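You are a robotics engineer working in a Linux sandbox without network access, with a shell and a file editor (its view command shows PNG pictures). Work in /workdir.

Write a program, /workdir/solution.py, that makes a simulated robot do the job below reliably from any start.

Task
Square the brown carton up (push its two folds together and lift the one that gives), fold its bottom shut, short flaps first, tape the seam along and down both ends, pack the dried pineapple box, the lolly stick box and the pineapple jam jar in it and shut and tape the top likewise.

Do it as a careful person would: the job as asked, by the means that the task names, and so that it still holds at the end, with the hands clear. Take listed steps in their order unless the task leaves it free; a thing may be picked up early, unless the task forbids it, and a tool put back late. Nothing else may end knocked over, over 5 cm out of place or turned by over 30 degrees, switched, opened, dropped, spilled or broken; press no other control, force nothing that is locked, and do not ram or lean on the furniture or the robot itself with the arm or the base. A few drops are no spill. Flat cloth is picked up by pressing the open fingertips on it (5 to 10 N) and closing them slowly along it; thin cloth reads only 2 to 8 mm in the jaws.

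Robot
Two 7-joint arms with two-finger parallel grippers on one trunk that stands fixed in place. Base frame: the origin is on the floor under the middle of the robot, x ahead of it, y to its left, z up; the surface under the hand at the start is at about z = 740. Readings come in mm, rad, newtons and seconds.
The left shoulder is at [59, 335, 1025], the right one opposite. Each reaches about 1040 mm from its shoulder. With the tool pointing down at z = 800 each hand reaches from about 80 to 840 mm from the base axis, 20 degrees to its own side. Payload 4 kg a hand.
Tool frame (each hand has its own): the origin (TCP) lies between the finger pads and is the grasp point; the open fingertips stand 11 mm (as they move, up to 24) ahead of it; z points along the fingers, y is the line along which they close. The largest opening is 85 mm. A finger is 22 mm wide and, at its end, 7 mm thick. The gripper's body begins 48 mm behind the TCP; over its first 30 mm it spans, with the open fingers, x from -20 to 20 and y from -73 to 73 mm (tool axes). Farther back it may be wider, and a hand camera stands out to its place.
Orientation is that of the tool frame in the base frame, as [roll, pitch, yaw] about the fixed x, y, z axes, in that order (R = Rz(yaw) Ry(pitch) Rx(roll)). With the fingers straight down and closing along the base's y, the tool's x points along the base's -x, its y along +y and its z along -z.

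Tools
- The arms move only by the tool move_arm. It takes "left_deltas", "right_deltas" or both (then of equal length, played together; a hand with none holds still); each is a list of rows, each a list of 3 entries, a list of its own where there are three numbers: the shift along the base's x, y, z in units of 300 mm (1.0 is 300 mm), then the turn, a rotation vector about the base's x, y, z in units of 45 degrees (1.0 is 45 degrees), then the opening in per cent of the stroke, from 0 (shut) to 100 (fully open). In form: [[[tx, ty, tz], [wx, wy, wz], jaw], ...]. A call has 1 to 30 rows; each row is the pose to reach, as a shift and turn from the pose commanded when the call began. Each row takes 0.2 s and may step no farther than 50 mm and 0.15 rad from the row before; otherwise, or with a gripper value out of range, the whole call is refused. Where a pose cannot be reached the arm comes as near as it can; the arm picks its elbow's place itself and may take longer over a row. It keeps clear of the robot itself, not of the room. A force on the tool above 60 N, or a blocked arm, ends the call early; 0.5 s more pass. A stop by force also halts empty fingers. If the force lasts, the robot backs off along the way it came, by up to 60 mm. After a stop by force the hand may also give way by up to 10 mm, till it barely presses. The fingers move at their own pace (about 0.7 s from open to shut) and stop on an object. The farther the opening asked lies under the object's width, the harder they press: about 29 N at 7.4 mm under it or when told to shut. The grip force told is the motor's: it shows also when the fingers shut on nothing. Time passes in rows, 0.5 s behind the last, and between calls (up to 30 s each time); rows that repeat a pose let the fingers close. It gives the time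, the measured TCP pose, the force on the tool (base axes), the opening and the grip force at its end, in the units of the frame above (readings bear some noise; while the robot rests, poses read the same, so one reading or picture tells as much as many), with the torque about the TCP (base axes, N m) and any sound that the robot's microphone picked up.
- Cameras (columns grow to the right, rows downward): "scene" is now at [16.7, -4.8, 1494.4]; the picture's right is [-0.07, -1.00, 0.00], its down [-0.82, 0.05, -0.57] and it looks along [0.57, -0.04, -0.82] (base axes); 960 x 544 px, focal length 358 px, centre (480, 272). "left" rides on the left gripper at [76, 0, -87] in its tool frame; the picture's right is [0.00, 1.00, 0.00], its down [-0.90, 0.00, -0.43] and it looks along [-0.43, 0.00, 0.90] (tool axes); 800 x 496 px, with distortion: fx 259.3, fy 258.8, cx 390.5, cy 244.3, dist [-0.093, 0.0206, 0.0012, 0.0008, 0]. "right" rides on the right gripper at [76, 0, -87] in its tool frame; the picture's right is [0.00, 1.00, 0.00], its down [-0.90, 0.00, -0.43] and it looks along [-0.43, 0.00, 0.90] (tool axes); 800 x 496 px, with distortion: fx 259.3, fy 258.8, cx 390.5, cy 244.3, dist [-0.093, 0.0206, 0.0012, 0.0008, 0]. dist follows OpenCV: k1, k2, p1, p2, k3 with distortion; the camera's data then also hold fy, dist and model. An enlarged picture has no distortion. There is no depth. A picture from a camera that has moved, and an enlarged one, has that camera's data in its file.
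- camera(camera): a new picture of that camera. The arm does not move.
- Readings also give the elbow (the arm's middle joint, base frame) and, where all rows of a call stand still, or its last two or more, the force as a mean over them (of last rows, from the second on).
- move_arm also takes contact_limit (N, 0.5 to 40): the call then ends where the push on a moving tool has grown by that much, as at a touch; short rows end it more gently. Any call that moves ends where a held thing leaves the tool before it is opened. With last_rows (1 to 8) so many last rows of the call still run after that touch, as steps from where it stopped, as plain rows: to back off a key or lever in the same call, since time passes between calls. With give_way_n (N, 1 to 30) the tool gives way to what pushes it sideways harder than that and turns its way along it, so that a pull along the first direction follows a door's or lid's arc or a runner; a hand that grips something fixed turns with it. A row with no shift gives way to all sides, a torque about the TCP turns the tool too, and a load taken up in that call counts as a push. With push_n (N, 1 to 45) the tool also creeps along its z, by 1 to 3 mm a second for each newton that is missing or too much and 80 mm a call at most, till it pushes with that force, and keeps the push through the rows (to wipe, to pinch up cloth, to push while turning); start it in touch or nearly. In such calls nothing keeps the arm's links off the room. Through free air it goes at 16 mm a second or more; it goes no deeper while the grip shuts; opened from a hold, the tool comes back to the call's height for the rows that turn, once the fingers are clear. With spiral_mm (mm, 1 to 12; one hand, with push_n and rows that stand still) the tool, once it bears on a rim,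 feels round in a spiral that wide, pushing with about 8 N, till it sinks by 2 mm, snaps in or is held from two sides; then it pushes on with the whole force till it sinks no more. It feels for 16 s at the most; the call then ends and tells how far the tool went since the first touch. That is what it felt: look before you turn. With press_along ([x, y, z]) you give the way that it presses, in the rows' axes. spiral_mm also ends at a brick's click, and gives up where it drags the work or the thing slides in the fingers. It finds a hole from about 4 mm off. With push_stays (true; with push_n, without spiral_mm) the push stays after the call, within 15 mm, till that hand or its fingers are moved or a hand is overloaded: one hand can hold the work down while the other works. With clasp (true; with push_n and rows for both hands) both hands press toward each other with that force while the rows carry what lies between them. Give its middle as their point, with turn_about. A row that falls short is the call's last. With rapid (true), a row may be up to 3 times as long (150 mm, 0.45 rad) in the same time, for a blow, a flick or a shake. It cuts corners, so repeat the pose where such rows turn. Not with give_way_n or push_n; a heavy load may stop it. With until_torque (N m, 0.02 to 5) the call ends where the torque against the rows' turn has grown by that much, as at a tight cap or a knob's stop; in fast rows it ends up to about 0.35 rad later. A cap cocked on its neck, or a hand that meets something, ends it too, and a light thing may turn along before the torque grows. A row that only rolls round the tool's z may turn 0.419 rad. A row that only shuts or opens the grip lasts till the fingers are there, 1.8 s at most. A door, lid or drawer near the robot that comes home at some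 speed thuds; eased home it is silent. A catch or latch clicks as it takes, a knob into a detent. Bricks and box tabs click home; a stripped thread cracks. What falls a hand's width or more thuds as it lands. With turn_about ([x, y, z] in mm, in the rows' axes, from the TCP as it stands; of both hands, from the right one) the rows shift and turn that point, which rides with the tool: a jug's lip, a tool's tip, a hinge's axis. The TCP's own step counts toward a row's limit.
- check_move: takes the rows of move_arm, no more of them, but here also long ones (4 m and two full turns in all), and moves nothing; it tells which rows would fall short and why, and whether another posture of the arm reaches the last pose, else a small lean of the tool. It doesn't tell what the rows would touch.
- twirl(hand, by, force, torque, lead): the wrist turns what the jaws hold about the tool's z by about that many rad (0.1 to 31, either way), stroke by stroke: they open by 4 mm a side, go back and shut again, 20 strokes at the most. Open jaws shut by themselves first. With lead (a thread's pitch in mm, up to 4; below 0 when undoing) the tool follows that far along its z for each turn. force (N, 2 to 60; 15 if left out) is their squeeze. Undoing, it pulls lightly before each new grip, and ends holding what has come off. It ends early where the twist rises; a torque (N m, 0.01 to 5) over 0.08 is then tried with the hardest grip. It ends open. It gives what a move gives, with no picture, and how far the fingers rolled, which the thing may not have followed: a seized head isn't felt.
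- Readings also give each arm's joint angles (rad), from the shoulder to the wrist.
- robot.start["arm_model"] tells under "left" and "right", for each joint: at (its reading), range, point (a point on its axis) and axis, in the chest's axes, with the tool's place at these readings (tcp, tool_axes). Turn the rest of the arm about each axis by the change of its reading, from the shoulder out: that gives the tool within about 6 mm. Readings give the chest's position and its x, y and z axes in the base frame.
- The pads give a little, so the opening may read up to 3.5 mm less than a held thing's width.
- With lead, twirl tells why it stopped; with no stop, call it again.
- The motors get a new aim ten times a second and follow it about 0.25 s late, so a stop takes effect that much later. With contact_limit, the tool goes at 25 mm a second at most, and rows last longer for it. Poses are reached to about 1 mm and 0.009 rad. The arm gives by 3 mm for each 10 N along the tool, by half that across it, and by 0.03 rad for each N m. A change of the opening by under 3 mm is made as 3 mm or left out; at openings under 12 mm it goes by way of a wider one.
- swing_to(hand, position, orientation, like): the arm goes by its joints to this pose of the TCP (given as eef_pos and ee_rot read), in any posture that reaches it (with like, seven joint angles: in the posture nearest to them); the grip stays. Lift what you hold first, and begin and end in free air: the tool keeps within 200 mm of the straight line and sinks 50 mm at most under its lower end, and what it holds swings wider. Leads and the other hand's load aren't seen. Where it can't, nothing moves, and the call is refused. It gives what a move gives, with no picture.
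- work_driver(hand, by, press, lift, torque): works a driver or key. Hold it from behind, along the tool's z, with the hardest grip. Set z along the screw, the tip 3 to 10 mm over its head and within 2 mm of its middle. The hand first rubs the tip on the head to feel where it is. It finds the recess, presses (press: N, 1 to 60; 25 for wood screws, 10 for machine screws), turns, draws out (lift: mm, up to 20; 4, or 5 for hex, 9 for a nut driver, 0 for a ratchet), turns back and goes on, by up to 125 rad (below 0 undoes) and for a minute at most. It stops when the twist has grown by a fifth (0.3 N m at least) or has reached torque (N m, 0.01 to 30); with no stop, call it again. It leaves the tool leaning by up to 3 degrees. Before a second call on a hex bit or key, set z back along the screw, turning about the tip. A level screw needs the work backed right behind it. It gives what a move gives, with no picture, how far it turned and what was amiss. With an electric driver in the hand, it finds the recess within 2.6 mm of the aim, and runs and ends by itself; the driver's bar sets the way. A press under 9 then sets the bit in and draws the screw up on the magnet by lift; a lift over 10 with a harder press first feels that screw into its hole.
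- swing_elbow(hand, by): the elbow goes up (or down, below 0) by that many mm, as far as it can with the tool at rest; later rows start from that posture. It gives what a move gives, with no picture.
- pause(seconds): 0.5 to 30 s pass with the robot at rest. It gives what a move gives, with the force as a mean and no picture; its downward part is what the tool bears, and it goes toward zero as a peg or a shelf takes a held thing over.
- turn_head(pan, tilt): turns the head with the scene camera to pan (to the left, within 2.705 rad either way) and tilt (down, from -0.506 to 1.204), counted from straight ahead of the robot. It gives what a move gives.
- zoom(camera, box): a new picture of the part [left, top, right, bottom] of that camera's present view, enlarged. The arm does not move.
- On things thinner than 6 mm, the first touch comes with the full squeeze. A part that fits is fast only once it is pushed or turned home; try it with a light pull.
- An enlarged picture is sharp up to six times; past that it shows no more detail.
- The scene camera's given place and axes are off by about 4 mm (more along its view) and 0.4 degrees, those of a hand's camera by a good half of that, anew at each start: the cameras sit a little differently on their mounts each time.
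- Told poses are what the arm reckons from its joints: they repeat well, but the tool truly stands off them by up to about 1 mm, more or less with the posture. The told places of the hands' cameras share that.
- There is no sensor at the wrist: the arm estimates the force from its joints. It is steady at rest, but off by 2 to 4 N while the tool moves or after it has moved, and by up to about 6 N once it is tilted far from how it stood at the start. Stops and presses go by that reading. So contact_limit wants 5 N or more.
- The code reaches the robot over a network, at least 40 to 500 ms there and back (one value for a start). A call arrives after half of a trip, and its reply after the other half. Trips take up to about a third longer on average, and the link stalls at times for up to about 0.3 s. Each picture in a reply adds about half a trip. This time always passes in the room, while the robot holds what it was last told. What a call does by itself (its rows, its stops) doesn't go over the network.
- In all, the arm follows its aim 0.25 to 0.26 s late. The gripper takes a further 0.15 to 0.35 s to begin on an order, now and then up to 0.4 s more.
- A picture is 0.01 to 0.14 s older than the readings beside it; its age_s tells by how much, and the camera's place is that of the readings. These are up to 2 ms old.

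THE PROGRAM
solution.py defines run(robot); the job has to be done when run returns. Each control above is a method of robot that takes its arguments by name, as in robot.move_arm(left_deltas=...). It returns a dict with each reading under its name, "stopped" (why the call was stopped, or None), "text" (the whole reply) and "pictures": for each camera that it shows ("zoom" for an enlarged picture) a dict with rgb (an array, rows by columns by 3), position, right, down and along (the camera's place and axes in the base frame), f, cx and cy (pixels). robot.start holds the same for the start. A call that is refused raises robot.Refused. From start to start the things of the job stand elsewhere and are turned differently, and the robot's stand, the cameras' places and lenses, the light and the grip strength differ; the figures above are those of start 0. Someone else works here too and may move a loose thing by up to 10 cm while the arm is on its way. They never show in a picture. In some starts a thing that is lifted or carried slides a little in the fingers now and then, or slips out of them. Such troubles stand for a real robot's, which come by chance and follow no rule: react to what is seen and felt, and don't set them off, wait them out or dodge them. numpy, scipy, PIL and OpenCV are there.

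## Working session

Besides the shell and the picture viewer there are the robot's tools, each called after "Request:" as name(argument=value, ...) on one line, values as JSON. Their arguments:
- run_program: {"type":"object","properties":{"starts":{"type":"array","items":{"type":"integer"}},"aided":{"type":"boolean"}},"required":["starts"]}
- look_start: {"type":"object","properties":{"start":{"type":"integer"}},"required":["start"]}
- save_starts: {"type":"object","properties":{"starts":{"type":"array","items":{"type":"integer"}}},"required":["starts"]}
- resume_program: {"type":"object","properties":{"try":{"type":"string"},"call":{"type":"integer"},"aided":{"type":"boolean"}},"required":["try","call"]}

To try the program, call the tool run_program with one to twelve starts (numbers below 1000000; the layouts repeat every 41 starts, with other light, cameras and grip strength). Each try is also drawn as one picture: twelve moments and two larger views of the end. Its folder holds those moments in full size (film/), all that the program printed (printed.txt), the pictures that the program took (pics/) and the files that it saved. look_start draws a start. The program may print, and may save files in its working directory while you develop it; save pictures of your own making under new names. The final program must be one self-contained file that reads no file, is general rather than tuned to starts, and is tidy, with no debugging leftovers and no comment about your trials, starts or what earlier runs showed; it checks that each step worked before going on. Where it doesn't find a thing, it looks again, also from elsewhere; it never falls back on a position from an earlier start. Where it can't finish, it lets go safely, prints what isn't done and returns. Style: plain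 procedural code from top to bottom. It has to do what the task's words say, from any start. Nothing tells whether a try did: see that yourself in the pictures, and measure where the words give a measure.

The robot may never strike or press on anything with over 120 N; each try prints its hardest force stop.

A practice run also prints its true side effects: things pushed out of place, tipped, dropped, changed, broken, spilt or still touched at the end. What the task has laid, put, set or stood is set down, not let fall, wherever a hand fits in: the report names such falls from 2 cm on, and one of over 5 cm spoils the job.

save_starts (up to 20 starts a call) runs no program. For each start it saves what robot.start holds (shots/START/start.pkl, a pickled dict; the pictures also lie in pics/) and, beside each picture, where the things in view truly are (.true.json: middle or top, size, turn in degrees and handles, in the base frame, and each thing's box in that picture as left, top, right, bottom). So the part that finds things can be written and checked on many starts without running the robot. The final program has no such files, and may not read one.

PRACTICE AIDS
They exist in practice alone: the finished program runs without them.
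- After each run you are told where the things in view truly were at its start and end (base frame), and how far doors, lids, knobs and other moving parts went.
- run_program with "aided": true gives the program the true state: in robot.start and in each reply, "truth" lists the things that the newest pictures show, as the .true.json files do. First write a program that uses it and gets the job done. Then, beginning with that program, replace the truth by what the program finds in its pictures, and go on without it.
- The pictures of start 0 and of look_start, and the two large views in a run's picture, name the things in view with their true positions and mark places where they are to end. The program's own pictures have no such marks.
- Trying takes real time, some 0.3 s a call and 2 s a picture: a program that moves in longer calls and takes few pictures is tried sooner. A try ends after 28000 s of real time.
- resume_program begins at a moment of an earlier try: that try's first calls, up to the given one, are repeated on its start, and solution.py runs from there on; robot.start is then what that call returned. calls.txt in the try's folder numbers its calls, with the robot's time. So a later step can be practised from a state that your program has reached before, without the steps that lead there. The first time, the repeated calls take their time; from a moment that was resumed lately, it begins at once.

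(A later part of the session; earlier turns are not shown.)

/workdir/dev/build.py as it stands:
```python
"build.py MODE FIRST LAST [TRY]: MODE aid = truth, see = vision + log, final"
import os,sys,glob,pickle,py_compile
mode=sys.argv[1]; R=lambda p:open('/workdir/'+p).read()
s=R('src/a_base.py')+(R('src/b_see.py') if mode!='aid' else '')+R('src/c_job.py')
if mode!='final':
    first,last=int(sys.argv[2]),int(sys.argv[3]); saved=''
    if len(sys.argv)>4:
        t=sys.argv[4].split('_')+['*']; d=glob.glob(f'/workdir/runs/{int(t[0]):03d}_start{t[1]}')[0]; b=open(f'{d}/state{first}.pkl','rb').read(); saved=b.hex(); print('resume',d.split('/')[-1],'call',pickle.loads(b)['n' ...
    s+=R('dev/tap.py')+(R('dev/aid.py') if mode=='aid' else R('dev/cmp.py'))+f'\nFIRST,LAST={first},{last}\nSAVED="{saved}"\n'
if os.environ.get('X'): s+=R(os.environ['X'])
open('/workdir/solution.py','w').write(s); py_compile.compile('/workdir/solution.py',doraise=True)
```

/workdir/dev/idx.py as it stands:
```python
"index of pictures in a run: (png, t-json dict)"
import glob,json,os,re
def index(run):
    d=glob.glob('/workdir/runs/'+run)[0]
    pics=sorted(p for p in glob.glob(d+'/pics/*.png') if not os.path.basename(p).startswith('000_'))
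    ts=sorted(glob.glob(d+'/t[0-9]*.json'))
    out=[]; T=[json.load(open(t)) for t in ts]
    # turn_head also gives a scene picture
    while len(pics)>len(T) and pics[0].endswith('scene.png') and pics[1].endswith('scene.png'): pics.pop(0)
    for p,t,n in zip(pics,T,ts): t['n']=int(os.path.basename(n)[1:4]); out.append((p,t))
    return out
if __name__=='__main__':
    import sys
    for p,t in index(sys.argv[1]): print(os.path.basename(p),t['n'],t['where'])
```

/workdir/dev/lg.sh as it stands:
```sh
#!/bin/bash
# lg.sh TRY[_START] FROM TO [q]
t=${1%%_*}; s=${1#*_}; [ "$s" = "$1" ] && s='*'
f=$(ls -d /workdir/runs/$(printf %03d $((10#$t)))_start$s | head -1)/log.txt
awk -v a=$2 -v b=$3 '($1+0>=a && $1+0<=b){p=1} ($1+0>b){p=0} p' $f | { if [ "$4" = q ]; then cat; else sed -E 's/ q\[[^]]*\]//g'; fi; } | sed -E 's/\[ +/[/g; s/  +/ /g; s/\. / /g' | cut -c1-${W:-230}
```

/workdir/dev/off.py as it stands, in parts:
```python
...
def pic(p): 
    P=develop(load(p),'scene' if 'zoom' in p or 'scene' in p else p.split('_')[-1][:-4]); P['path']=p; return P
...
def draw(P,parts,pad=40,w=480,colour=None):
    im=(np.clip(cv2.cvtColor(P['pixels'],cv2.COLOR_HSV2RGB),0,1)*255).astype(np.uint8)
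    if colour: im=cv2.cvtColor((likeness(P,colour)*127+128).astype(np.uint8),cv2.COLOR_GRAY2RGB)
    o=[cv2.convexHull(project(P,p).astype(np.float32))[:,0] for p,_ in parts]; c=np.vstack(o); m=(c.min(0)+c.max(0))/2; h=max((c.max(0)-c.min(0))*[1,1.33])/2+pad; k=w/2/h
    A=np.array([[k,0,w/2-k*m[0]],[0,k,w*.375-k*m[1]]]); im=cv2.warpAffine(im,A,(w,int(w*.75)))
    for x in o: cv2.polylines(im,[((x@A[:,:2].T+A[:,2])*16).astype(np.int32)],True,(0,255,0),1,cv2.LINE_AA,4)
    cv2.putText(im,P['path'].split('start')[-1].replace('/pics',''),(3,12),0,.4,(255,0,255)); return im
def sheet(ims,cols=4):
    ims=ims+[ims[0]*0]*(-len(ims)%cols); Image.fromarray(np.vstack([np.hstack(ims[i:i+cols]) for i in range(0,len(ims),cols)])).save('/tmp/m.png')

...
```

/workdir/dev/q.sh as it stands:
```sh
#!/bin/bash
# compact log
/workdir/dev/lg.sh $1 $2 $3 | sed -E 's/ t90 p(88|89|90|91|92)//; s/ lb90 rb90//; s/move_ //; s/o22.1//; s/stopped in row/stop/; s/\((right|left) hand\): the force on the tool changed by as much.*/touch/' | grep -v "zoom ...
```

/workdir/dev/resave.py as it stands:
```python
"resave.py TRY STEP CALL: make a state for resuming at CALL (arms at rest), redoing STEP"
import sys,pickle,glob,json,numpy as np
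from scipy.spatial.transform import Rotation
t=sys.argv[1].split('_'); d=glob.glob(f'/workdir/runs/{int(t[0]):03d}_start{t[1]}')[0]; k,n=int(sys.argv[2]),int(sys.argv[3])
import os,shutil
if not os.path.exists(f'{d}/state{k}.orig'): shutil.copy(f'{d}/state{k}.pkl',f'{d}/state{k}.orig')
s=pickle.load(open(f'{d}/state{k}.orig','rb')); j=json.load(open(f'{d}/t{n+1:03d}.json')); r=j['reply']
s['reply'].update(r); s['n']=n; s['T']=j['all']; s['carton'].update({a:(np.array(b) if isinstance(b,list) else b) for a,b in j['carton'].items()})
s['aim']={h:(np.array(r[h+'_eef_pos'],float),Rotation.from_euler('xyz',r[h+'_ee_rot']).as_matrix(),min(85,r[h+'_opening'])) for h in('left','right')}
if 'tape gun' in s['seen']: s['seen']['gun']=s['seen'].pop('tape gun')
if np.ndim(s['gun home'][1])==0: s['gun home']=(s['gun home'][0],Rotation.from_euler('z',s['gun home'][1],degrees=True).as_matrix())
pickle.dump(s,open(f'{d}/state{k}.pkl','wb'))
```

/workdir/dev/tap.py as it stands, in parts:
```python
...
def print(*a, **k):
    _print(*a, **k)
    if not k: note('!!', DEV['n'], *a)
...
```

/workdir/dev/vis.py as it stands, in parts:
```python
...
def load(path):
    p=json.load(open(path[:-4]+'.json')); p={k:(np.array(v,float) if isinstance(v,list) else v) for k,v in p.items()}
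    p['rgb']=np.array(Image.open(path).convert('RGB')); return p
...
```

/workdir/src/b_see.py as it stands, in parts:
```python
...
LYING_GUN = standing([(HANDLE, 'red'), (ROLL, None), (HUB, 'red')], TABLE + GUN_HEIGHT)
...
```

Request:
resume_program(try="052_start30", call=106, aided=true)

```text
start 30: the program ran to its end; ended at 436 s after 64 calls; force stops 0; side effects: none; picture: runs/055_start30/film.png
truly, at the start (base frame, mm): brown carton middle [503.0, -144.0, 742.0], turned -113.0 degrees; dried pineapple box middle [461.0, 170.0, 764.0], turned 142.0 degrees; brown carton inside top [464.0, -128.0, 823.0], turned -113.0 degrees; lolly stick box middle [514.0, 236.0, 759.0], turned 142.0 degrees; pineapple jam jar middle [411.0, 107.0, 774.0], turned 142.0 degrees; brown carton back wall middle [441.0, -292.0, 751.0], turned to 178.0 degrees (shut 90.0, open 0.0); teal goods tray middle [464.0, 174.0, 745.0], turned 142.0 degrees; brown carton back top flap middle [523.0, -326.0, 751.0], turned to 0.0 degrees (shut 90.0, open 0.0); brown carton left wall middle [514.0, -116.0, 748.0], turned to 2.0 degrees (shut 90.0, open 0.0); brown carton front top flap middle [585.0, -178.0, 742.0], turned to 0.0 degrees (shut 90.0, open 0.0); brown carton left top flap middle [593.0, -149.0, 748.0], turned to 0.0 degrees (shut 90.0, open 0.0); brown carton back bottom flap middle [359.0, -257.0, 751.0], turned to 0.0 degrees (shut 90.0, open 0.0); brown carton front bottom flap middle [421.0, -110.0, 742.0], turned to 0.0 degrees (shut 90.0, open 0.0); brown carton left bottom flap middle [436.0, -83.0, 748.0], turned to 0.0 degrees (shut 90.0, open 0.0); carton leaflet middle [811.0, -226.0, 873.0], turned -81.0 degrees; red tape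 gun middle [489.0, -621.0, 769.0], turned 25.0 degrees
truly, at the end (base frame, mm): brown carton middle [348.0, -204.0, 869.0], turned -88.0 degrees; dried pineapple box middle [461.0, 170.0, 764.0], turned 142.0 degrees; brown carton inside top [430.0, -202.0, 911.0], turned -88.0 degrees; lolly stick box middle [514.0, 236.0, 759.0], turned 142.0 degrees; pineapple jam jar middle [411.0, 107.0, 774.0], turned 142.0 degrees; brown carton right bottom flap middle [433.0, -275.0, 913.0], turned to 90.0 degrees (shut 90.0, open 0.0); brown carton right wall middle [433.0, -316.0, 869.0], turned to 88.3 degrees (shut 90.0, open 0.0); brown carton back bottom flap middle [471.0, -205.0, 917.0], turned to 90.3 degrees (shut 90.0, open 0.0); brown carton front bottom flap middle [388.0, -203.0, 917.0], turned to 90.3 degrees (shut 90.0, open 0.0); brown carton back wall middle [512.0, -204.0, 869.0], turned to 91.7 degrees (shut 90.0, open 0.0); brown carton right top flap middle [433.0, -316.0, 784.0], turned to -0.4 degrees (shut 90.0, open 0.0); brown carton left bottom flap middle [427.0, -133.0, 913.0], turned to 90.0 degrees (shut 90.0, open 0.0); red tape gun middle [444.0, -622.0, 769.0], turned 0.0 degrees; brown carton back top flap middle [511.0, -204.0, 780.0], turned to 0.4 degrees (shut 90.0, open 0.0); brown carton front top flap middle [349.0, -204.0, 780.0], turned to 1.3 degrees (shut 90.0, open 0.0); brown carton left wall middle [427.0, -92.0, 869.0], turned to 88.3 degrees (shut 90.0, open 0.0)
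truly, parts that move: brown carton back wall turns from 90 (shut) to 0 (open) degrees: 178 at the start, 50.2 to 178 on the way, 91.7 at the end; brown carton back top flap turns from 90 (shut) to 0 (open) degrees: 0 at the start, 0 to 3.4 on the way, 0.4 at the end; brown carton left wall turns from 90 (shut) to 0 (open) degrees: 2 at the start, 2 to 129.8 on the way, 88.3 at the end; brown carton front top flap turns from 90 (shut) to 0 (open) degrees: 0 at the start, -1.7 to 1.3 on the way, 1.3 at the end; brown carton left top flap turns from 90 (shut) to 0 (open) degrees: 0 at the start, 0 to 0 on the way, -0 at the end; brown carton back bottom flap turns from 90 (shut) to 0 (open) degrees: 0 at the start, 0 to 90.3 on the way, 90.3 at the end; brown carton front bottom flap turns from 90 (shut) to 0 (open) degrees: 0 at the start, 0 to 90.4 on the way, 90.3 at the end; brown carton left bottom flap turns from 90 (shut) to 0 (open) degrees: 0 at the start, 0 to 94.4 on the way, 90 at the end
== end 170 435.5 C[ 430. -204.  869.] y-88 t90 p88 bb90 fb90 lb90 rb90
```

```bash
cd /workdir && W=175 dev/q.sh 55_30 107 170 | head -52
```

```text
107 FIT tape_half find_carton [430.3 -203.7 -88.8] q0.95 err[-0.2 0.3 -0.8]
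108 FIT clear_gun_away spot_gun [509.1 -517.6 -75.5] q-0.20 err[41.1 -28.6 -31.5]
109 FIT spot_gun anywhere [481.3 -464.9 -249.5] q-0.21 err[12.3 23.1 -25.5]
110 FIT clear_gun_away spot_gun [478.5 -466.8 -248.6] q-0.23 err[11.5 23.2 -24.6]
111 FIT spot_fallen_gun anywhere [536 -573.8 -42.9] q0.48 err[67 -84.8 1.1]
112 FIT spot_gun spot_fallen_gun [543.7 -585.7 -41.7] q0.48 err[74.7 -95.7 2.3]
113 t286 spot_fallen_gun:526 G[468 -490 767] y136 t176 C[430.5 -204 869 ] y-88 |r [539 -586 1062] F[0 1 -1] o85.2/0
114 FIT spot_gun spot_fallen_gun [523.2 -569.3 -44.8] q1.00 err[54.2 -79.3 -0.8]
114 FIT spot_gun spot_fallen_gun [529.1 -574.7 740.6 135.1 2.5 178.2] q0.83 err[5.1 -7.7 0.6 -0.9 2.5 2.2]
115 t296 seize_gun:700 G[465 -495 767] y135 t174 C[430.5 -204 869 ] y-88 |r [531 -577 836] F[-1 0 -1] o60.4/0
116 t299 seize_gun:701 G[464 -496 768] y135 t174 C[430.5 -204 869 ] y-88 |r [529 -575 781] F[1 0 0] o60.4/0
117 t301 seize_gun:703 G[471 -492 767] y135 t176 C[430.5 -204 869 ] y-88 |r [530 -575 781] F[0 0 1] o22.0/38
118 t307 slide_gun:716 G[504 -620 767] y180 t176 C[430.5 -204 869 ] y-88 |r [605 -638 781] F[2 0 0] o22.0/38
119 t308 clear_gun_away:750 G[504 -620 768] y179 t178 C[430.5 -204 869 ] y-88 |r [604 -638 784] F[0 1 2] o22.0/38
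120 t310 hang_gun:780 G[505 -620 768] y180 t177 C[430.5 -204 869 ] y-88 |r [604 -638 783] F[0 0 0] o22.0/9
121 t315 hang_gun:785 G[426 -621 937] y-179 t102 C[430.5 -204 869 ] y-88 |r [441 -638 1060] F[0 0 -6] o22.0/9
122 t318 hang_gun:787 G[481 -624 944] y-3 t77 C[430.5 -204 869 ] y-88 |r [440 -638 1060] F[-2 0 -4] o22.0/9
123 t320 hang_gun:788 G[481 -623 943] y-2 t77 C[430.5 -204 869 ] y-88 |r [440 -638 1059] F[-1 0 -5] o22.0/37
124 FIT hang_gun measure_hang [111.6 -121.9 -14.4] q0.87 err[0.9 0.5 -1 ]
125 t323 lay_gun:818 G[571 -623 903] y-2 t68 C[430.5 -204 869 ] y-88 |r [512 -638 1011] F[-3 0 -5] o22.0/37
126 t329 lay_gun:822 G[439 -622 774] y0 t2 C[430.5 -204 869 ] y-88 |r [333 -638 792] F[3 0 1] o22.0/37
127 t331 lay_gun:823 G[439 -622 769] y0 t0 C[430.5 -204 869 ] y-88 |r [333 -638 782] F[0 1 1] o22.0/36 stop 7 (right hand): the force on the tool chang
128 t332 leave_gun:721 G[439 -622 769] y0 t0 C[430.5 -204 869 ] y-88 |r [333 -638 782] F[0 0 -1] o60.4/0
129 t334 leave_gun:723 G[439 -622 769] y0 t0 C[430.5 -204 869 ] y-88 |r [333 -637 982] F[0 -1 0] o60.4/0
131 FIT clear_gun_away spot_gun [438.5 -618.6 0.4] q0.96 err[-0.5 3.4 0.4]
132 FIT tape_half find_carton [430.2 -203.6 -89 ] q0.95 err[-0.3 0.4 -1 ]
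133 FIT tape_half spot_gun [438.5 -618.6 0.4] q0.96 err[-0.5 3.4 0.4]
134 t341 seize_gun:693 G[439 -622 769] y0 t0 C[430.5 -204 869 ] y-88 |r [380 -634 938] F[0 1 0] o60.4/0
135 FIT seize_gun look_closer [436.2 -621.3 0.3] q1.00 err[-2.8 0.7 0.3]
136 t343 seize_gun:700 G[439 -622 769] y0 t0 C[430.5 -204 869 ] y-88 |r [333 -638 843] F[1 0 1] o60.4/0
137 t346 seize_gun:701 G[439 -622 769] y0 t0 C[430.5 -204 869 ] y-88 |r [332 -637 788] F[0 1 1] o60.4/0
138 t348 seize_gun:703 G[438 -621 769] y0 t0 C[430.5 -204 869 ] y-88 |r [332 -637 788] F[0 1 1] o22.0/38
139 t349 slide_gun:716 G[452 -622 769] y0 t0 C[430.5 -204 869 ] y-88 |r [346 -638 787] F[2 2 1] o22.0/38
140 t351 hang_gun:780 G[452 -622 769] y0 t0 C[430.5 -204 869 ] y-88 |r [346 -638 787] F[1 2 0] o22.0/8
141 t358 hang_gun:785 G[534 -621 936] y-3 t78 C[430.5 -204 869 ] y-88 |r [514 -637 1061] F[-1 0 -5] o22.0/9
142 t361 hang_gun:787 G[554 -622 940] y-2 t74 C[430.5 -204 869 ] y-88 |r [514 -637 1061] F[-2 0 -3] o22.0/9
143 t362 hang_gun:788 G[552 -622 939] y-2 t75 C[430.5 -204 869 ] y-88 |r [514 -638 1061] F[-3 -1 -4] o22.0/36
144 FIT hang_gun measure_hang [109.4 -125.6 -6.7] q0.85 err[1.4 2.1 -2.3]
145 FIT tape_half find_carton [430.2 -203.8 -88.8] q0.95 err[-0.3 0.2 -0.8]
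146 t367 tape_half:1089 C[430.5 -204 869 ] y-88 bb90 fb90 |l [428 -115 1004] F[2 1 2] o84.8/0
147 FIT tape_half check_unmoved [430.2 -203.8 -88.8] q0.89 err[-0.3 0.2 -0.8]
148 t370 tape_half:1091 C[431 -204 869.] y-88 bb90 fb90 |l [429 -115 933] F[0 6 30] o85.6/1
149 t374 tape_half:1096 C[431 -204 869.] y-88 bb90 fb90 |r [430 -562 1234] F[0 1 -3] o22.0/36
150 FIT tape_half measure_hang [109.1 -126.9 -6.8] q0.78 err[1.3 0.6 -1.8]
151 t379 tape_half:1099 C[431 -204 869.] y-88 bb90 fb90 |r [424 -201 1213] F[-2 0 -3] o22.0/37
152 t382 press_on:1071 C[430.5 -204 869 ] y-88 bb90 fb90 |r [424 -201 1200] F[-3 0 -3] o22.0/37 heard: rip stop 13 (right hand): the force on
153 t384 press_on:1073 C[431.5 -204 869 ] y-88 bb90 fb90 |l [430 -115 933] F[0 6 31] o85.6/1 |r [423 -201 1200] F[-3 0 5] o22.0/37
154 t389 tape_half:1101 C[431.5 -204 869 ] y-88 bb90 fb90 |r [426 -321 1201] F[-2 4 3] o22.0/37 heard: rip, rip, rip
155 t394 tape_half:1104 C[431.5 -204 869 ] y-88 bb90 fb90 |r [431 -614 953] F[-3 1 -7] o22.0/37
156 t397 press_on:1071 C[431 -204 869.] y-89 bb90 fb90 |r [432 -602 952] F[-2 0 -6] o22.0/37 heard: rip stop 11 (right hand): the force on th
157 t399 press_on:1073 C[431 -204 869.] y-89 bb90 fb90 |l [430 -115 933] F[2 6 31] o85.6/2 |r [431 -602 954] F[-2 -7 -5] o22.0/37
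158 t402 tape_half:1107 C[431 -204 869.] y-89 bb90 fb90 |r [431 -602 907] F[-2 -7 -5] o22.0/36 heard: rip, rip
```

```bash
cd /workdir; sed -i 's/^for p,t in index/for p,t in index/' dev/idx.py; grep -n "rest:.*" runs/054_start100/log.txt | sed -n 1,40p | awk '{print $1}' | tr '\n' ' '; ls runs/054_start100/*.pkl; python3 dev/resave.py 54_100 7 190 && python3 dev/build.py see 7 7 54_100; sed -n '185,191p' runs/054_start100/calls.txt | cut -c1-80; head -3 runs/054_start100/calls.txt | cut -c1-100
```

```text
40:187 43:190 50:197 53:199 56:202 63:209 66:211 69:214 76:221 79:223 82:226 89:233 92:235 95:238 runs/054_start100/state7.pkl
resume 054_start100 call 190
185 418.9 s move_arm
186 421.0 s move_arm
187 425.2 s move_arm
188 426.7 s move_arm
189 427.9 s move_arm
190 430.7 s move_arm
191 430.9 s zoom
1 3.3 s swing_to
2 6.6 s swing_to
3 9.8 s swing_to
```

Request:
resume_program(try="054_start100", call=190, aided=true)

```text
start 100: the program crashed; ended at 611 s after 110 calls; force stops 0; side effects: none; picture: runs/056_start100/film.png
truly, at the start (base frame, mm): brown carton middle [427.0, -37.0, 742.0], turned -80.0 degrees; dried pineapple box middle [418.0, 262.0, 764.0], turned 159.0 degrees; brown carton inside top [386.0, -44.0, 823.0], turned -80.0 degrees; lolly stick box middle [448.0, 342.0, 759.0], turned 159.0 degrees; pineapple jam jar middle [390.0, 187.0, 774.0], turned 159.0 degrees; brown carton front top flap middle [515.0, -22.0, 742.0], turned to 0.0 degrees (shut 90.0, open 0.0); brown carton back top flap middle [542.0, -179.0, 751.0], turned to 0.0 degrees (shut 90.0, open 0.0); brown carton left top flap middle [506.0, 7.0, 748.0], turned to 0.0 degrees (shut 90.0, open 0.0); teal goods tray middle [419.0, 267.0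, 745.0], turned 159.0 degrees; brown carton back wall middle [455.0, -194.0, 751.0], turned to 178.0 degrees (shut 90.0, open 0.0); brown carton left wall middle [422.0, -7.0, 748.0], turned to 2.0 degrees (shut 90.0, open 0.0); carton leaflet middle [765.0, -138.0, 873.0], turned -90.0 degrees; brown carton left bottom flap middle [339.0, -22.0, 748.0], turned to 0.0 degrees (shut 90.0, open 0.0); brown carton front bottom flap middle [340.0, -52.0, 742.0], turned to 0.0 degrees (shut 90.0, open 0.0); brown carton back bottom flap middle [367.0, -210.0, 751.0], turned to 0.0 degrees (shut 90.0, open 0.0)
truly, at the end (base frame, mm): brown carton middle [512.0, -201.0, 869.0], turned 90.0 degrees; dried pineapple box middle [418.0, 262.0, 764.0], turned 159.0 degrees; brown carton inside top [430.0, -202.0, 911.0], turned 90.0 degrees; lolly stick box middle [448.0, 342.0, 759.0], turned 159.0 degrees; pineapple jam jar middle [390.0, 187.0, 774.0], turned 159.0 degrees; brown carton left bottom flap middle [432.0, -270.0, 913.0], turned to 90.0 degrees (shut 90.0, open 0.0); brown carton left wall middle [430.0, -311.0, 869.0], turned to 87.8 degrees (shut 90.0, open 0.0); red tape gun middle [441.0, -400.0, 827.0], turned -109.0 degrees; brown carton front bottom flap middle [471.0, -202.0, 917.0], turned to 90.3 degrees (shut 90.0, open 0.0); brown carton back bottom flap middle [389.0, -196.0, 917.0], turned to 90.3 degrees (shut 90.0, open 0.0); brown carton left top flap middle [430.0, -311.0, 784.0], turned to -0.0 degrees (shut 90.0, open 0.0); brown carton back wall middle [348.0, -196.0, 869.0], turned to 92.2 degrees (shut 90.0, open 0.0); brown carton right bottom flap middle [428.0, -128.0, 913.0], turned to 90.0 degrees (shut 90.0, open 0.0); teal goods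 tray middle [419.0, 267.0, 745.0], turned 159.0 degrees; brown carton front top flap middle [511.0, -201.0, 780.0], turned to 1.3 degrees (shut 90.0, open 0.0); brown carton back top flap middle [348.0, -196.0, 780.0], turned to 0.1 degrees (shut 90.0, open 0.0)
truly, parts that move: brown carton front top flap turns from 90 (shut) to 0 (open) degrees: 0 at the start, 0 to 2 on the way, 1.3 at the end; brown carton back top flap turns from 90 (shut) to 0 (open) degrees: 0 at the start, -0.8 to 0.2 on the way, 0.1 at the end; brown carton left top flap turns from 90 (shut) to 0 (open) degrees: 0 at the start, 0 to 0 on the way, -0 at the end; brown carton back wall turns from 90 (shut) to 0 (open) degrees: 178 at the start, 92.2 to 178 on the way, 92.2 at the end; brown carton left wall turns from 90 (shut) to 0 (open) degrees: 2 at the start, 2 to 87.8 on the way, 87.8 at the end; brown carton left bottom flap turns from 90 (shut) to 0 (open) degrees: 0 at the start, 0 to 90 on the way, 90 at the end; brown carton front bottom flap turns from 90 (shut) to 0 (open) degrees: 0 at the start, 0 to 90.3 on the way, 90.3 at the end; brown carton back bottom flap turns from 90 (shut) to 0 (open) degrees: 0 at the start, 0 to 90.3 on the way, 90.3 at the end
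While trying to tape the bottom to the other end: out of reach
While letting go: out of reach
While letting go: out of reach
While letting go: out of reach
While trying to tape the bottom to the other end: stopped in row 5 (right hand): the held thing left the tool
While trying to tape the bottom to the other end: it is not clear how the gun lies
While trying to tape the bottom to the other end: it is not clear how the gun lies
While trying to tape the bottom to the other end: it is not clear how the gun lies
GAVE UP 7 300 C[ 430.  -198.5  869. ] y90 t90 p88 bb90 fb90 lb90 rb90
Traceback (most recent call last):
  File "solution.py", line 1322, in run
    if not carry_out(*step): say('GAVE UP', k, DEV['n'], status()); state['robot'].camera(camera='scene'); return
                                                                    ~~~~~~~~~~~~~~~~~~~~~^^^^^^^^^^^^^^^^
  File "solution.py", line 1292, in call
    DEV['n'] += 1; DEV['gun'] = 'gun' in where[-1]
                                         ~~~~~^^^^
IndexError: list index out of range
```

```bash
cd /workdir && sed -i "s/DEV\['gun'\] = 'gun' in where\[-1\]/DEV['gun'] = 'gun' in ''.join(where[-1:])/" dev/tap.py; dev/lg.sh 56_100 191 275 q | grep -v "rest:\|take_post\|find_carton\|anywhere" | sed -E 's/ t90 p88( bb90 fb90 lb90 rb90)?//; s/C\[[^|]*\|/|/; s/move_ //; s/approached as far as the arm can//' | cut -c1-200 | head -64
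```

```text
192 FIT clear_gun_away spot_gun [730.3 -761.8 -53.7] q0.73 err[319.3 -341.8 -36.7]
193 t434 seize_gun:693 G[497 -396 769] y-141 t0 |r [655 -692 954] F[-1 1 0] o60.3/0 q[-0.6 1.2 -0 0 0 1.9 -0.3] right hand out of reach, : row 10 (row 10: join
!! 193 While trying to tape the bottom to the other end: out of reach
194 t435 let_go:1207 |l [439 445 1086] F[-1 -1 0] o85.2/0 q[-0.3 0.2 0 1.5 -0 1.4 -0 ]
196 t436 let_go:1216 |r [655 -692 955] F[-1 1 0] o60.9/0 q[-0.6 1.2 -0.1 0.1 0 1.9 -0.3]
197 t437 let_go:1217 |r [653 -692 963] F[0 1 0] o60.9/0 q[-0.5 1.2 -0 0 0.1 1.9 -0.3] right hand out of reach, : row 1 (row 1: joint 4 at i
!! 197 While letting go: out of reach
198 t438 let_go:1207 |l [439 446 1103] F[-1 -1 0] o85.2/0 q[-0.3 0.2 0 1.5 -0 1.5 0 ]
200 t440 let_go:1216 |r [653 -692 963] F[0 1 0] o60.9/0 q[-0.6 1.2 -0 0 0.1 1.9 -0.3]
201 t441 let_go:1217 |r [652 -691 971] F[-2 1 -1] o60.9/0 q[-0.5 1.2 -0 0 0 1.9 -0.3] right hand out of reach, : row 1 (row 1: joint 4 at i
!! 201 While letting go: out of reach
202 t441 let_go:1207 |l [441 447 1103] F[-1 -1 1] o85.2/0 q[-0.3 0.2 0 1.4 -0 1.5 0 ]
204 t443 let_go:1216 |r [652 -691 971] F[-2 1 -1] o60.9/0 q[-0.5 1.2 -0 0 0 1.9 -0.3]
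205 t444 let_go:1217 |r [651 -690 978] F[-2 1 -1] o60.9/0 q[-0.6 1.2 -0 0.1 0 1.9 -0.3] right hand out of reach, : row 1 (row 1: joint 4 at
!! 205 While letting go: out of reach
207 FIT clear_gun_away spot_gun [1400.3 -1292.6 -48.7] q-1.00 err[903.3 -896.6 -87.7]
209 FIT clear_gun_away spot_gun [503.1 -400.2 -151.1] q0.23 err[6.1 -4.2 -10.1]
211 FIT spot_gun spot_fallen_gun [495.1 -425.7 -118.7] q0.51 err[-1.9 -29.7 22.3]
212 t451 spot_fallen_gun:526 G[497 -396 769] y-141 t0 |r [490 -425 1064] F[-2 1 0] o85.2/0 q[-0.4 0.3 -0.3 1.4 0.1 1.4 0.1]
213 FIT spot_gun spot_fallen_gun [558.7 -319 -141.8] q1.00 err[61.7 77 -0.8]
213 FIT spot_gun spot_fallen_gun [567.1 -314.7 741.1 -139.7 -0.1 0.3] q0.68 err[9.1 8.3 1.1 1.3 -0.1 0.3]
214 t462 seize_gun:700 G[497 -396 769] y-141 t0 |r [567 -315 843] F[-1 0 1] o60.3/0 q[-0.2 0.7 -0.4 1.6 0.3 0.9 0.4]
215 t465 seize_gun:701 G[497 -396 769] y-141 t0 |r [566 -315 787] F[-2 1 -2] o60.3/0 q[-0.2 0.8 -0.4 1.6 0.4 0.8 0.4]
216 t466 seize_gun:703 G[497 -397 769] y-140 t0 |r [566 -315 788] F[-3 1 0] o21.9/31 q[-0.2 0.8 -0.4 1.6 0.4 0.8 0.4]
217 t473 slide_gun:716 G[501 -606 769] y-95 t0 |r [493 -498 788] F[0 0 0] o21.9/31 q[-0.7 0.8 -0.6 1.8 0.6 0.8 1.3]
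218 t475 slide_gun:716 G[501 -602 769] y-80 t0 |r [466 -501 788] F[-1 2 -1] o21.9/30 q[-0.8 0.8 -0.6 1.8 0.7 0.7 1.6]
219 t476 clear_gun_away:750 G[501 -602 769] y-80 t1 |r [466 -500 787] F[-3 2 6] o21.9/31 q[-0.8 0.8 -0.6 1.9 0.7 0.7 1.5]
220 t478 leave_gun:721 G[501 -602 769] y-80 t0 |r [466 -500 788] F[-2 1 0] o60.3/0 q[-0.8 0.8 -0.6 1.8 0.7 0.7 1.6]
221 t480 leave_gun:723 G[501 -602 769] y-80 t0 |r [466 -500 983] F[-2 1 -1] o60.3/0 q[-1 0.5 -0.8 1.6 0.4 1.2 1.8]
224 FIT clear_gun_away spot_gun [481.1 -559 107.1] q0.34 err[-19.9 43 7.1]
226 FIT clear_gun_away spot_gun [499.9 -600.5 -79.9] q0.98 err[-1.1 1.5 0.1]
227 t491 seize_gun:700 G[501 -602 769] y-80 t0 |r [465 -501 842] F[-2 0 0] o60.3/0 q[-0.3 0.6 0.2 1.8 -0.1 0.8 -0.9]
228 t494 seize_gun:701 G[501 -602 769] y-80 t0 |r [465 -502 786] F[-2 2 0] o60.3/0 q[-0.3 0.7 0.2 1.9 -0.2 0.6 -0.8]
229 t495 seize_gun:703 G[501 -602 769] y-80 t0 |r [465 -501 787] F[-2 1 0] o21.9/30 q[-0.3 0.7 0.2 1.9 -0.2 0.6 -0.8]
230 t502 slide_gun:716 G[499 -601 769] y0 t0 |r [396 -616 787] F[-1 1 0] o21.9/31 q[-0.9 0.7 -0.2 1.9 0.3 0.6 0.5]
231 t502 clear_gun_away:750 G[500 -601 769] y0 t0 |r [396 -617 786] F[-3 3 7] o21.9/31 q[-0.9 0.7 -0.2 1.9 0.3 0.6 0.5]
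232 t504 leave_gun:721 G[500 -601 769] y0 t0 |r [396 -617 786] F[-1 1 0] o60.3/0 q[-0.9 0.7 -0.2 1.9 0.3 0.6 0.5]
233 t507 leave_gun:723 G[500 -601 769] y0 t0 |r [396 -617 981] F[-1 0 0] o60.3/0 q[-0.9 0.4 -0.3 1.6 0.1 1.2 0.6]
236 FIT clear_gun_away spot_gun [498 -599.7 0.5] q0.97 err[-2 1.3 0.5]
238 FIT tape_half spot_gun [498.1 -599.7 0.5] q0.97 err[-1.9 1.3 0.5]
239 t513 seize_gun:693 G[500 -601 769] y0 t0 |r [440 -616 936] F[-2 0 -1] o60.3/0 q[-0.6 0.5 0 1.6 -0 1.1 0.7]
240 FIT seize_gun look_closer [498.3 -599.4 0.2] q0.99 err[-1.7 1.6 0.2]
241 t516 seize_gun:700 G[500 -601 769] y0 t0 |r [394 -615 842] F[-3 0 0] o60.3/0 q[-0.7 0.6 0 1.8 -0 0.8 0.7]
242 t519 seize_gun:701 G[500 -601 769] y0 t0 |r [394 -616 787] F[-2 1 -1] o60.3/0 q[-0.7 0.7 0 1.9 -0 0.6 0.8]
243 t520 seize_gun:703 G[499 -599 769] y0 t0 |r [394 -616 787] F[-2 1 0] o21.9/31 q[-0.7 0.7 0 1.9 -0 0.6 0.8]
244 t522 slide_gun:716 G[451 -599 769] y0 t0 |r [346 -616 787] F[-1 0 4] o21.9/30 q[-0.8 0.6 0 2 -0 0.5 0.8]
245 t523 hang_gun:780 G[451 -599 769] y0 t0 |r [346 -616 787] F[-2 2 1] o21.9/10 q[-0.8 0.6 0 2 -0 0.5 0.8]
246 t530 hang_gun:785 G[533 -601 935] y-3 t79 |r [513 -616 1060] F[-1 1 -4] o21.9/10 q[-0.6 0.6 0 1.1 -0 1.5 0.6]
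247 t533 hang_gun:787 G[550 -601 937] y-3 t75 |r [514 -616 1060] F[-1 0 -8] o21.9/10 q[-0.9 0.3 -0.1 1.7 -0.5 0.8 1.1]
248 t534 hang_gun:788 G[551 -601 937] y-2 t75 |r [514 -616 1060] F[0 0 -8] o21.9/30 q[-0.9 0.3 -0.1 1.7 -0.5 0.8 1.1]
249 FIT hang_gun measure_hang [109.9 -128.3 -6.9] q0.84 err[0.6 -0.5 -2.5]
251 t540 tape_half:1089 |l [432 -109 1005] F[2 -2 0] o85.2/0 q[0.2 0.5 -0.3 1.9 -1.4 0.8 -0.9]
252 FIT tape_half check_unmoved [430.6 -198.4 -91 ] q0.93 err[1.6 0.6 -1 ]
253 t542 tape_half:1091 |l [433 -110 933] F[-1 4 28] o85.5/0 q[0.2 0.7 -0.3 2 -1.6 0.8 -0.6]
254 t545 tape_half:1096 |r [417 -557 1236] F[-1 0 -6] o21.9/30 q[-0.9 0.2 -0.1 1.1 -0.4 1.7 0.7]
255 FIT tape_half measure_hang [109.8 -128.6 -6.7] q0.78 err[0.6 -0 -2.1]
256 t547 tape_half:1099 |r [418 -458 1234] F[-1 0 -1] o0.0/25 q[-0.8 0 -0.1 1.3 -0.3 1.6 0.5] heard: thud stopped in row 5 (right hand): the held thing left the tool; the co
!! 256 While trying to tape the bottom to the other end: stopped in row 5 (right hand): the held thing left the tool
257 t550 let_go:1207 |l [434 -109 1058] F[0 -3 1] o85.2/0 q[0.2 0.4 -0.2 1.8 -1.3 0.9 -1.1]
259 t554 let_go:1209 |r [419 -458 1234] F[-1 1 -2] o0.0/25 q[-0.8 0 -0.1 1.3 -0.3 1.6 0.5]
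260 t555 let_go:1217 |r [419 -458 1234] F[-1 1 -2] o0.0/25 q[-0.8 0 -0.1 1.3 -0.3 1.6 0.5]
263 FIT clear_gun_away spot_gun [486.4 -468.9 -167.6] q0.18 err[45.4 -68.9 -58.6]
265 FIT clear_gun_away spot_gun [541.8 -426.3 -192.9] q0.27 err[100.8 -26.3 -83.9]
267 FIT spot_gun spot_fallen_gun [551.4 -433 -161.7] q1.00 err[110.4 -33 -52.7]
```

View /workdir/runs/056_start100/film.png

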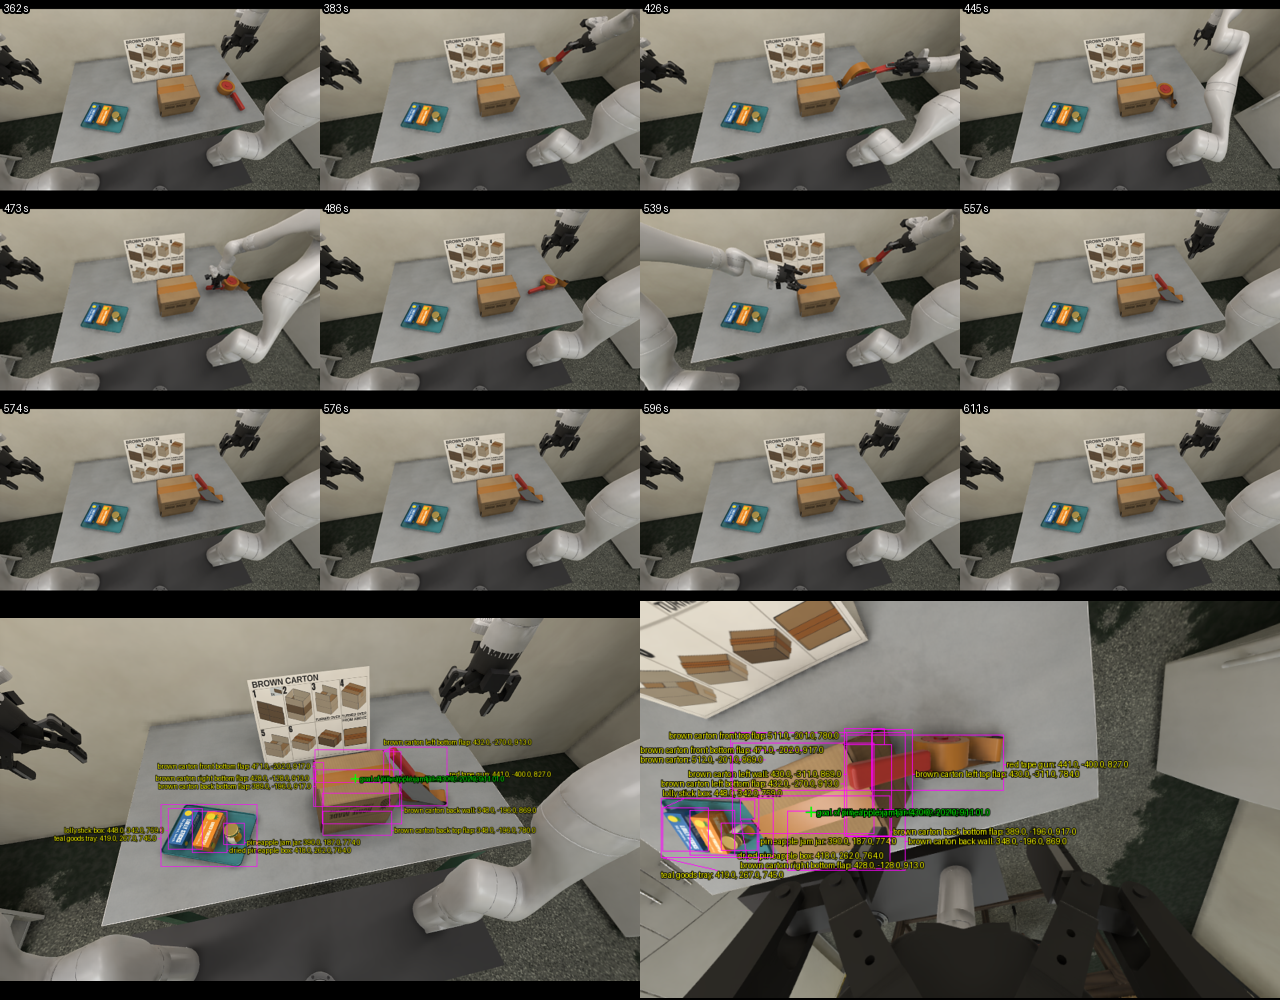

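```bash
cd /workdir; cat > /tmp/t4.py <<'E'
exec(open('/workdir/dev/off.py').read())
import glob,json
d='/workdir/runs/056_start100'; ps=sorted(glob.glob(d+'/pics/*.png')); print([p.split('/')[-1] for p in ps[:8]])
t=json.load(open(sorted(glob.glob(d+'/t*.json'))[-1])); print(t['all']['red tape gun'])
z=[p for p in ps if 'zoom' in p][1]; P=pic(z); print(z)
sheet([draw(P,LYING_GUN(730.3,-761.8,-53.7),250,500),draw(P,LYING_GUN(730.3,-761.8,-53.7),250,500,'red'),cv2.resize(np.array(Image.open([p for p in ps if 'right' in p][-1]).convert('RGB')),(500,375))],3)
E
python3 /tmp/t4.py
```

```text
['231_zoom.png', '232_zoom.png', '246_zoom.png', '247_zoom.png', '248_scene.png', '249_zoom.png', '250_scene.png', '251_zoom.png']
{'name': 'red tape gun', 'centre': [441.0, -400.0, 827.0], 'size': [307.0, 125.0, 58.0], 'yaw': -109.0, 'tilt': 90, 'foot_top_z': [671.0, 983.0], 'handles': [[457.0, -354.0, 908.0]]}
/workdir/runs/056_start100/pics/232_zoom.png
```

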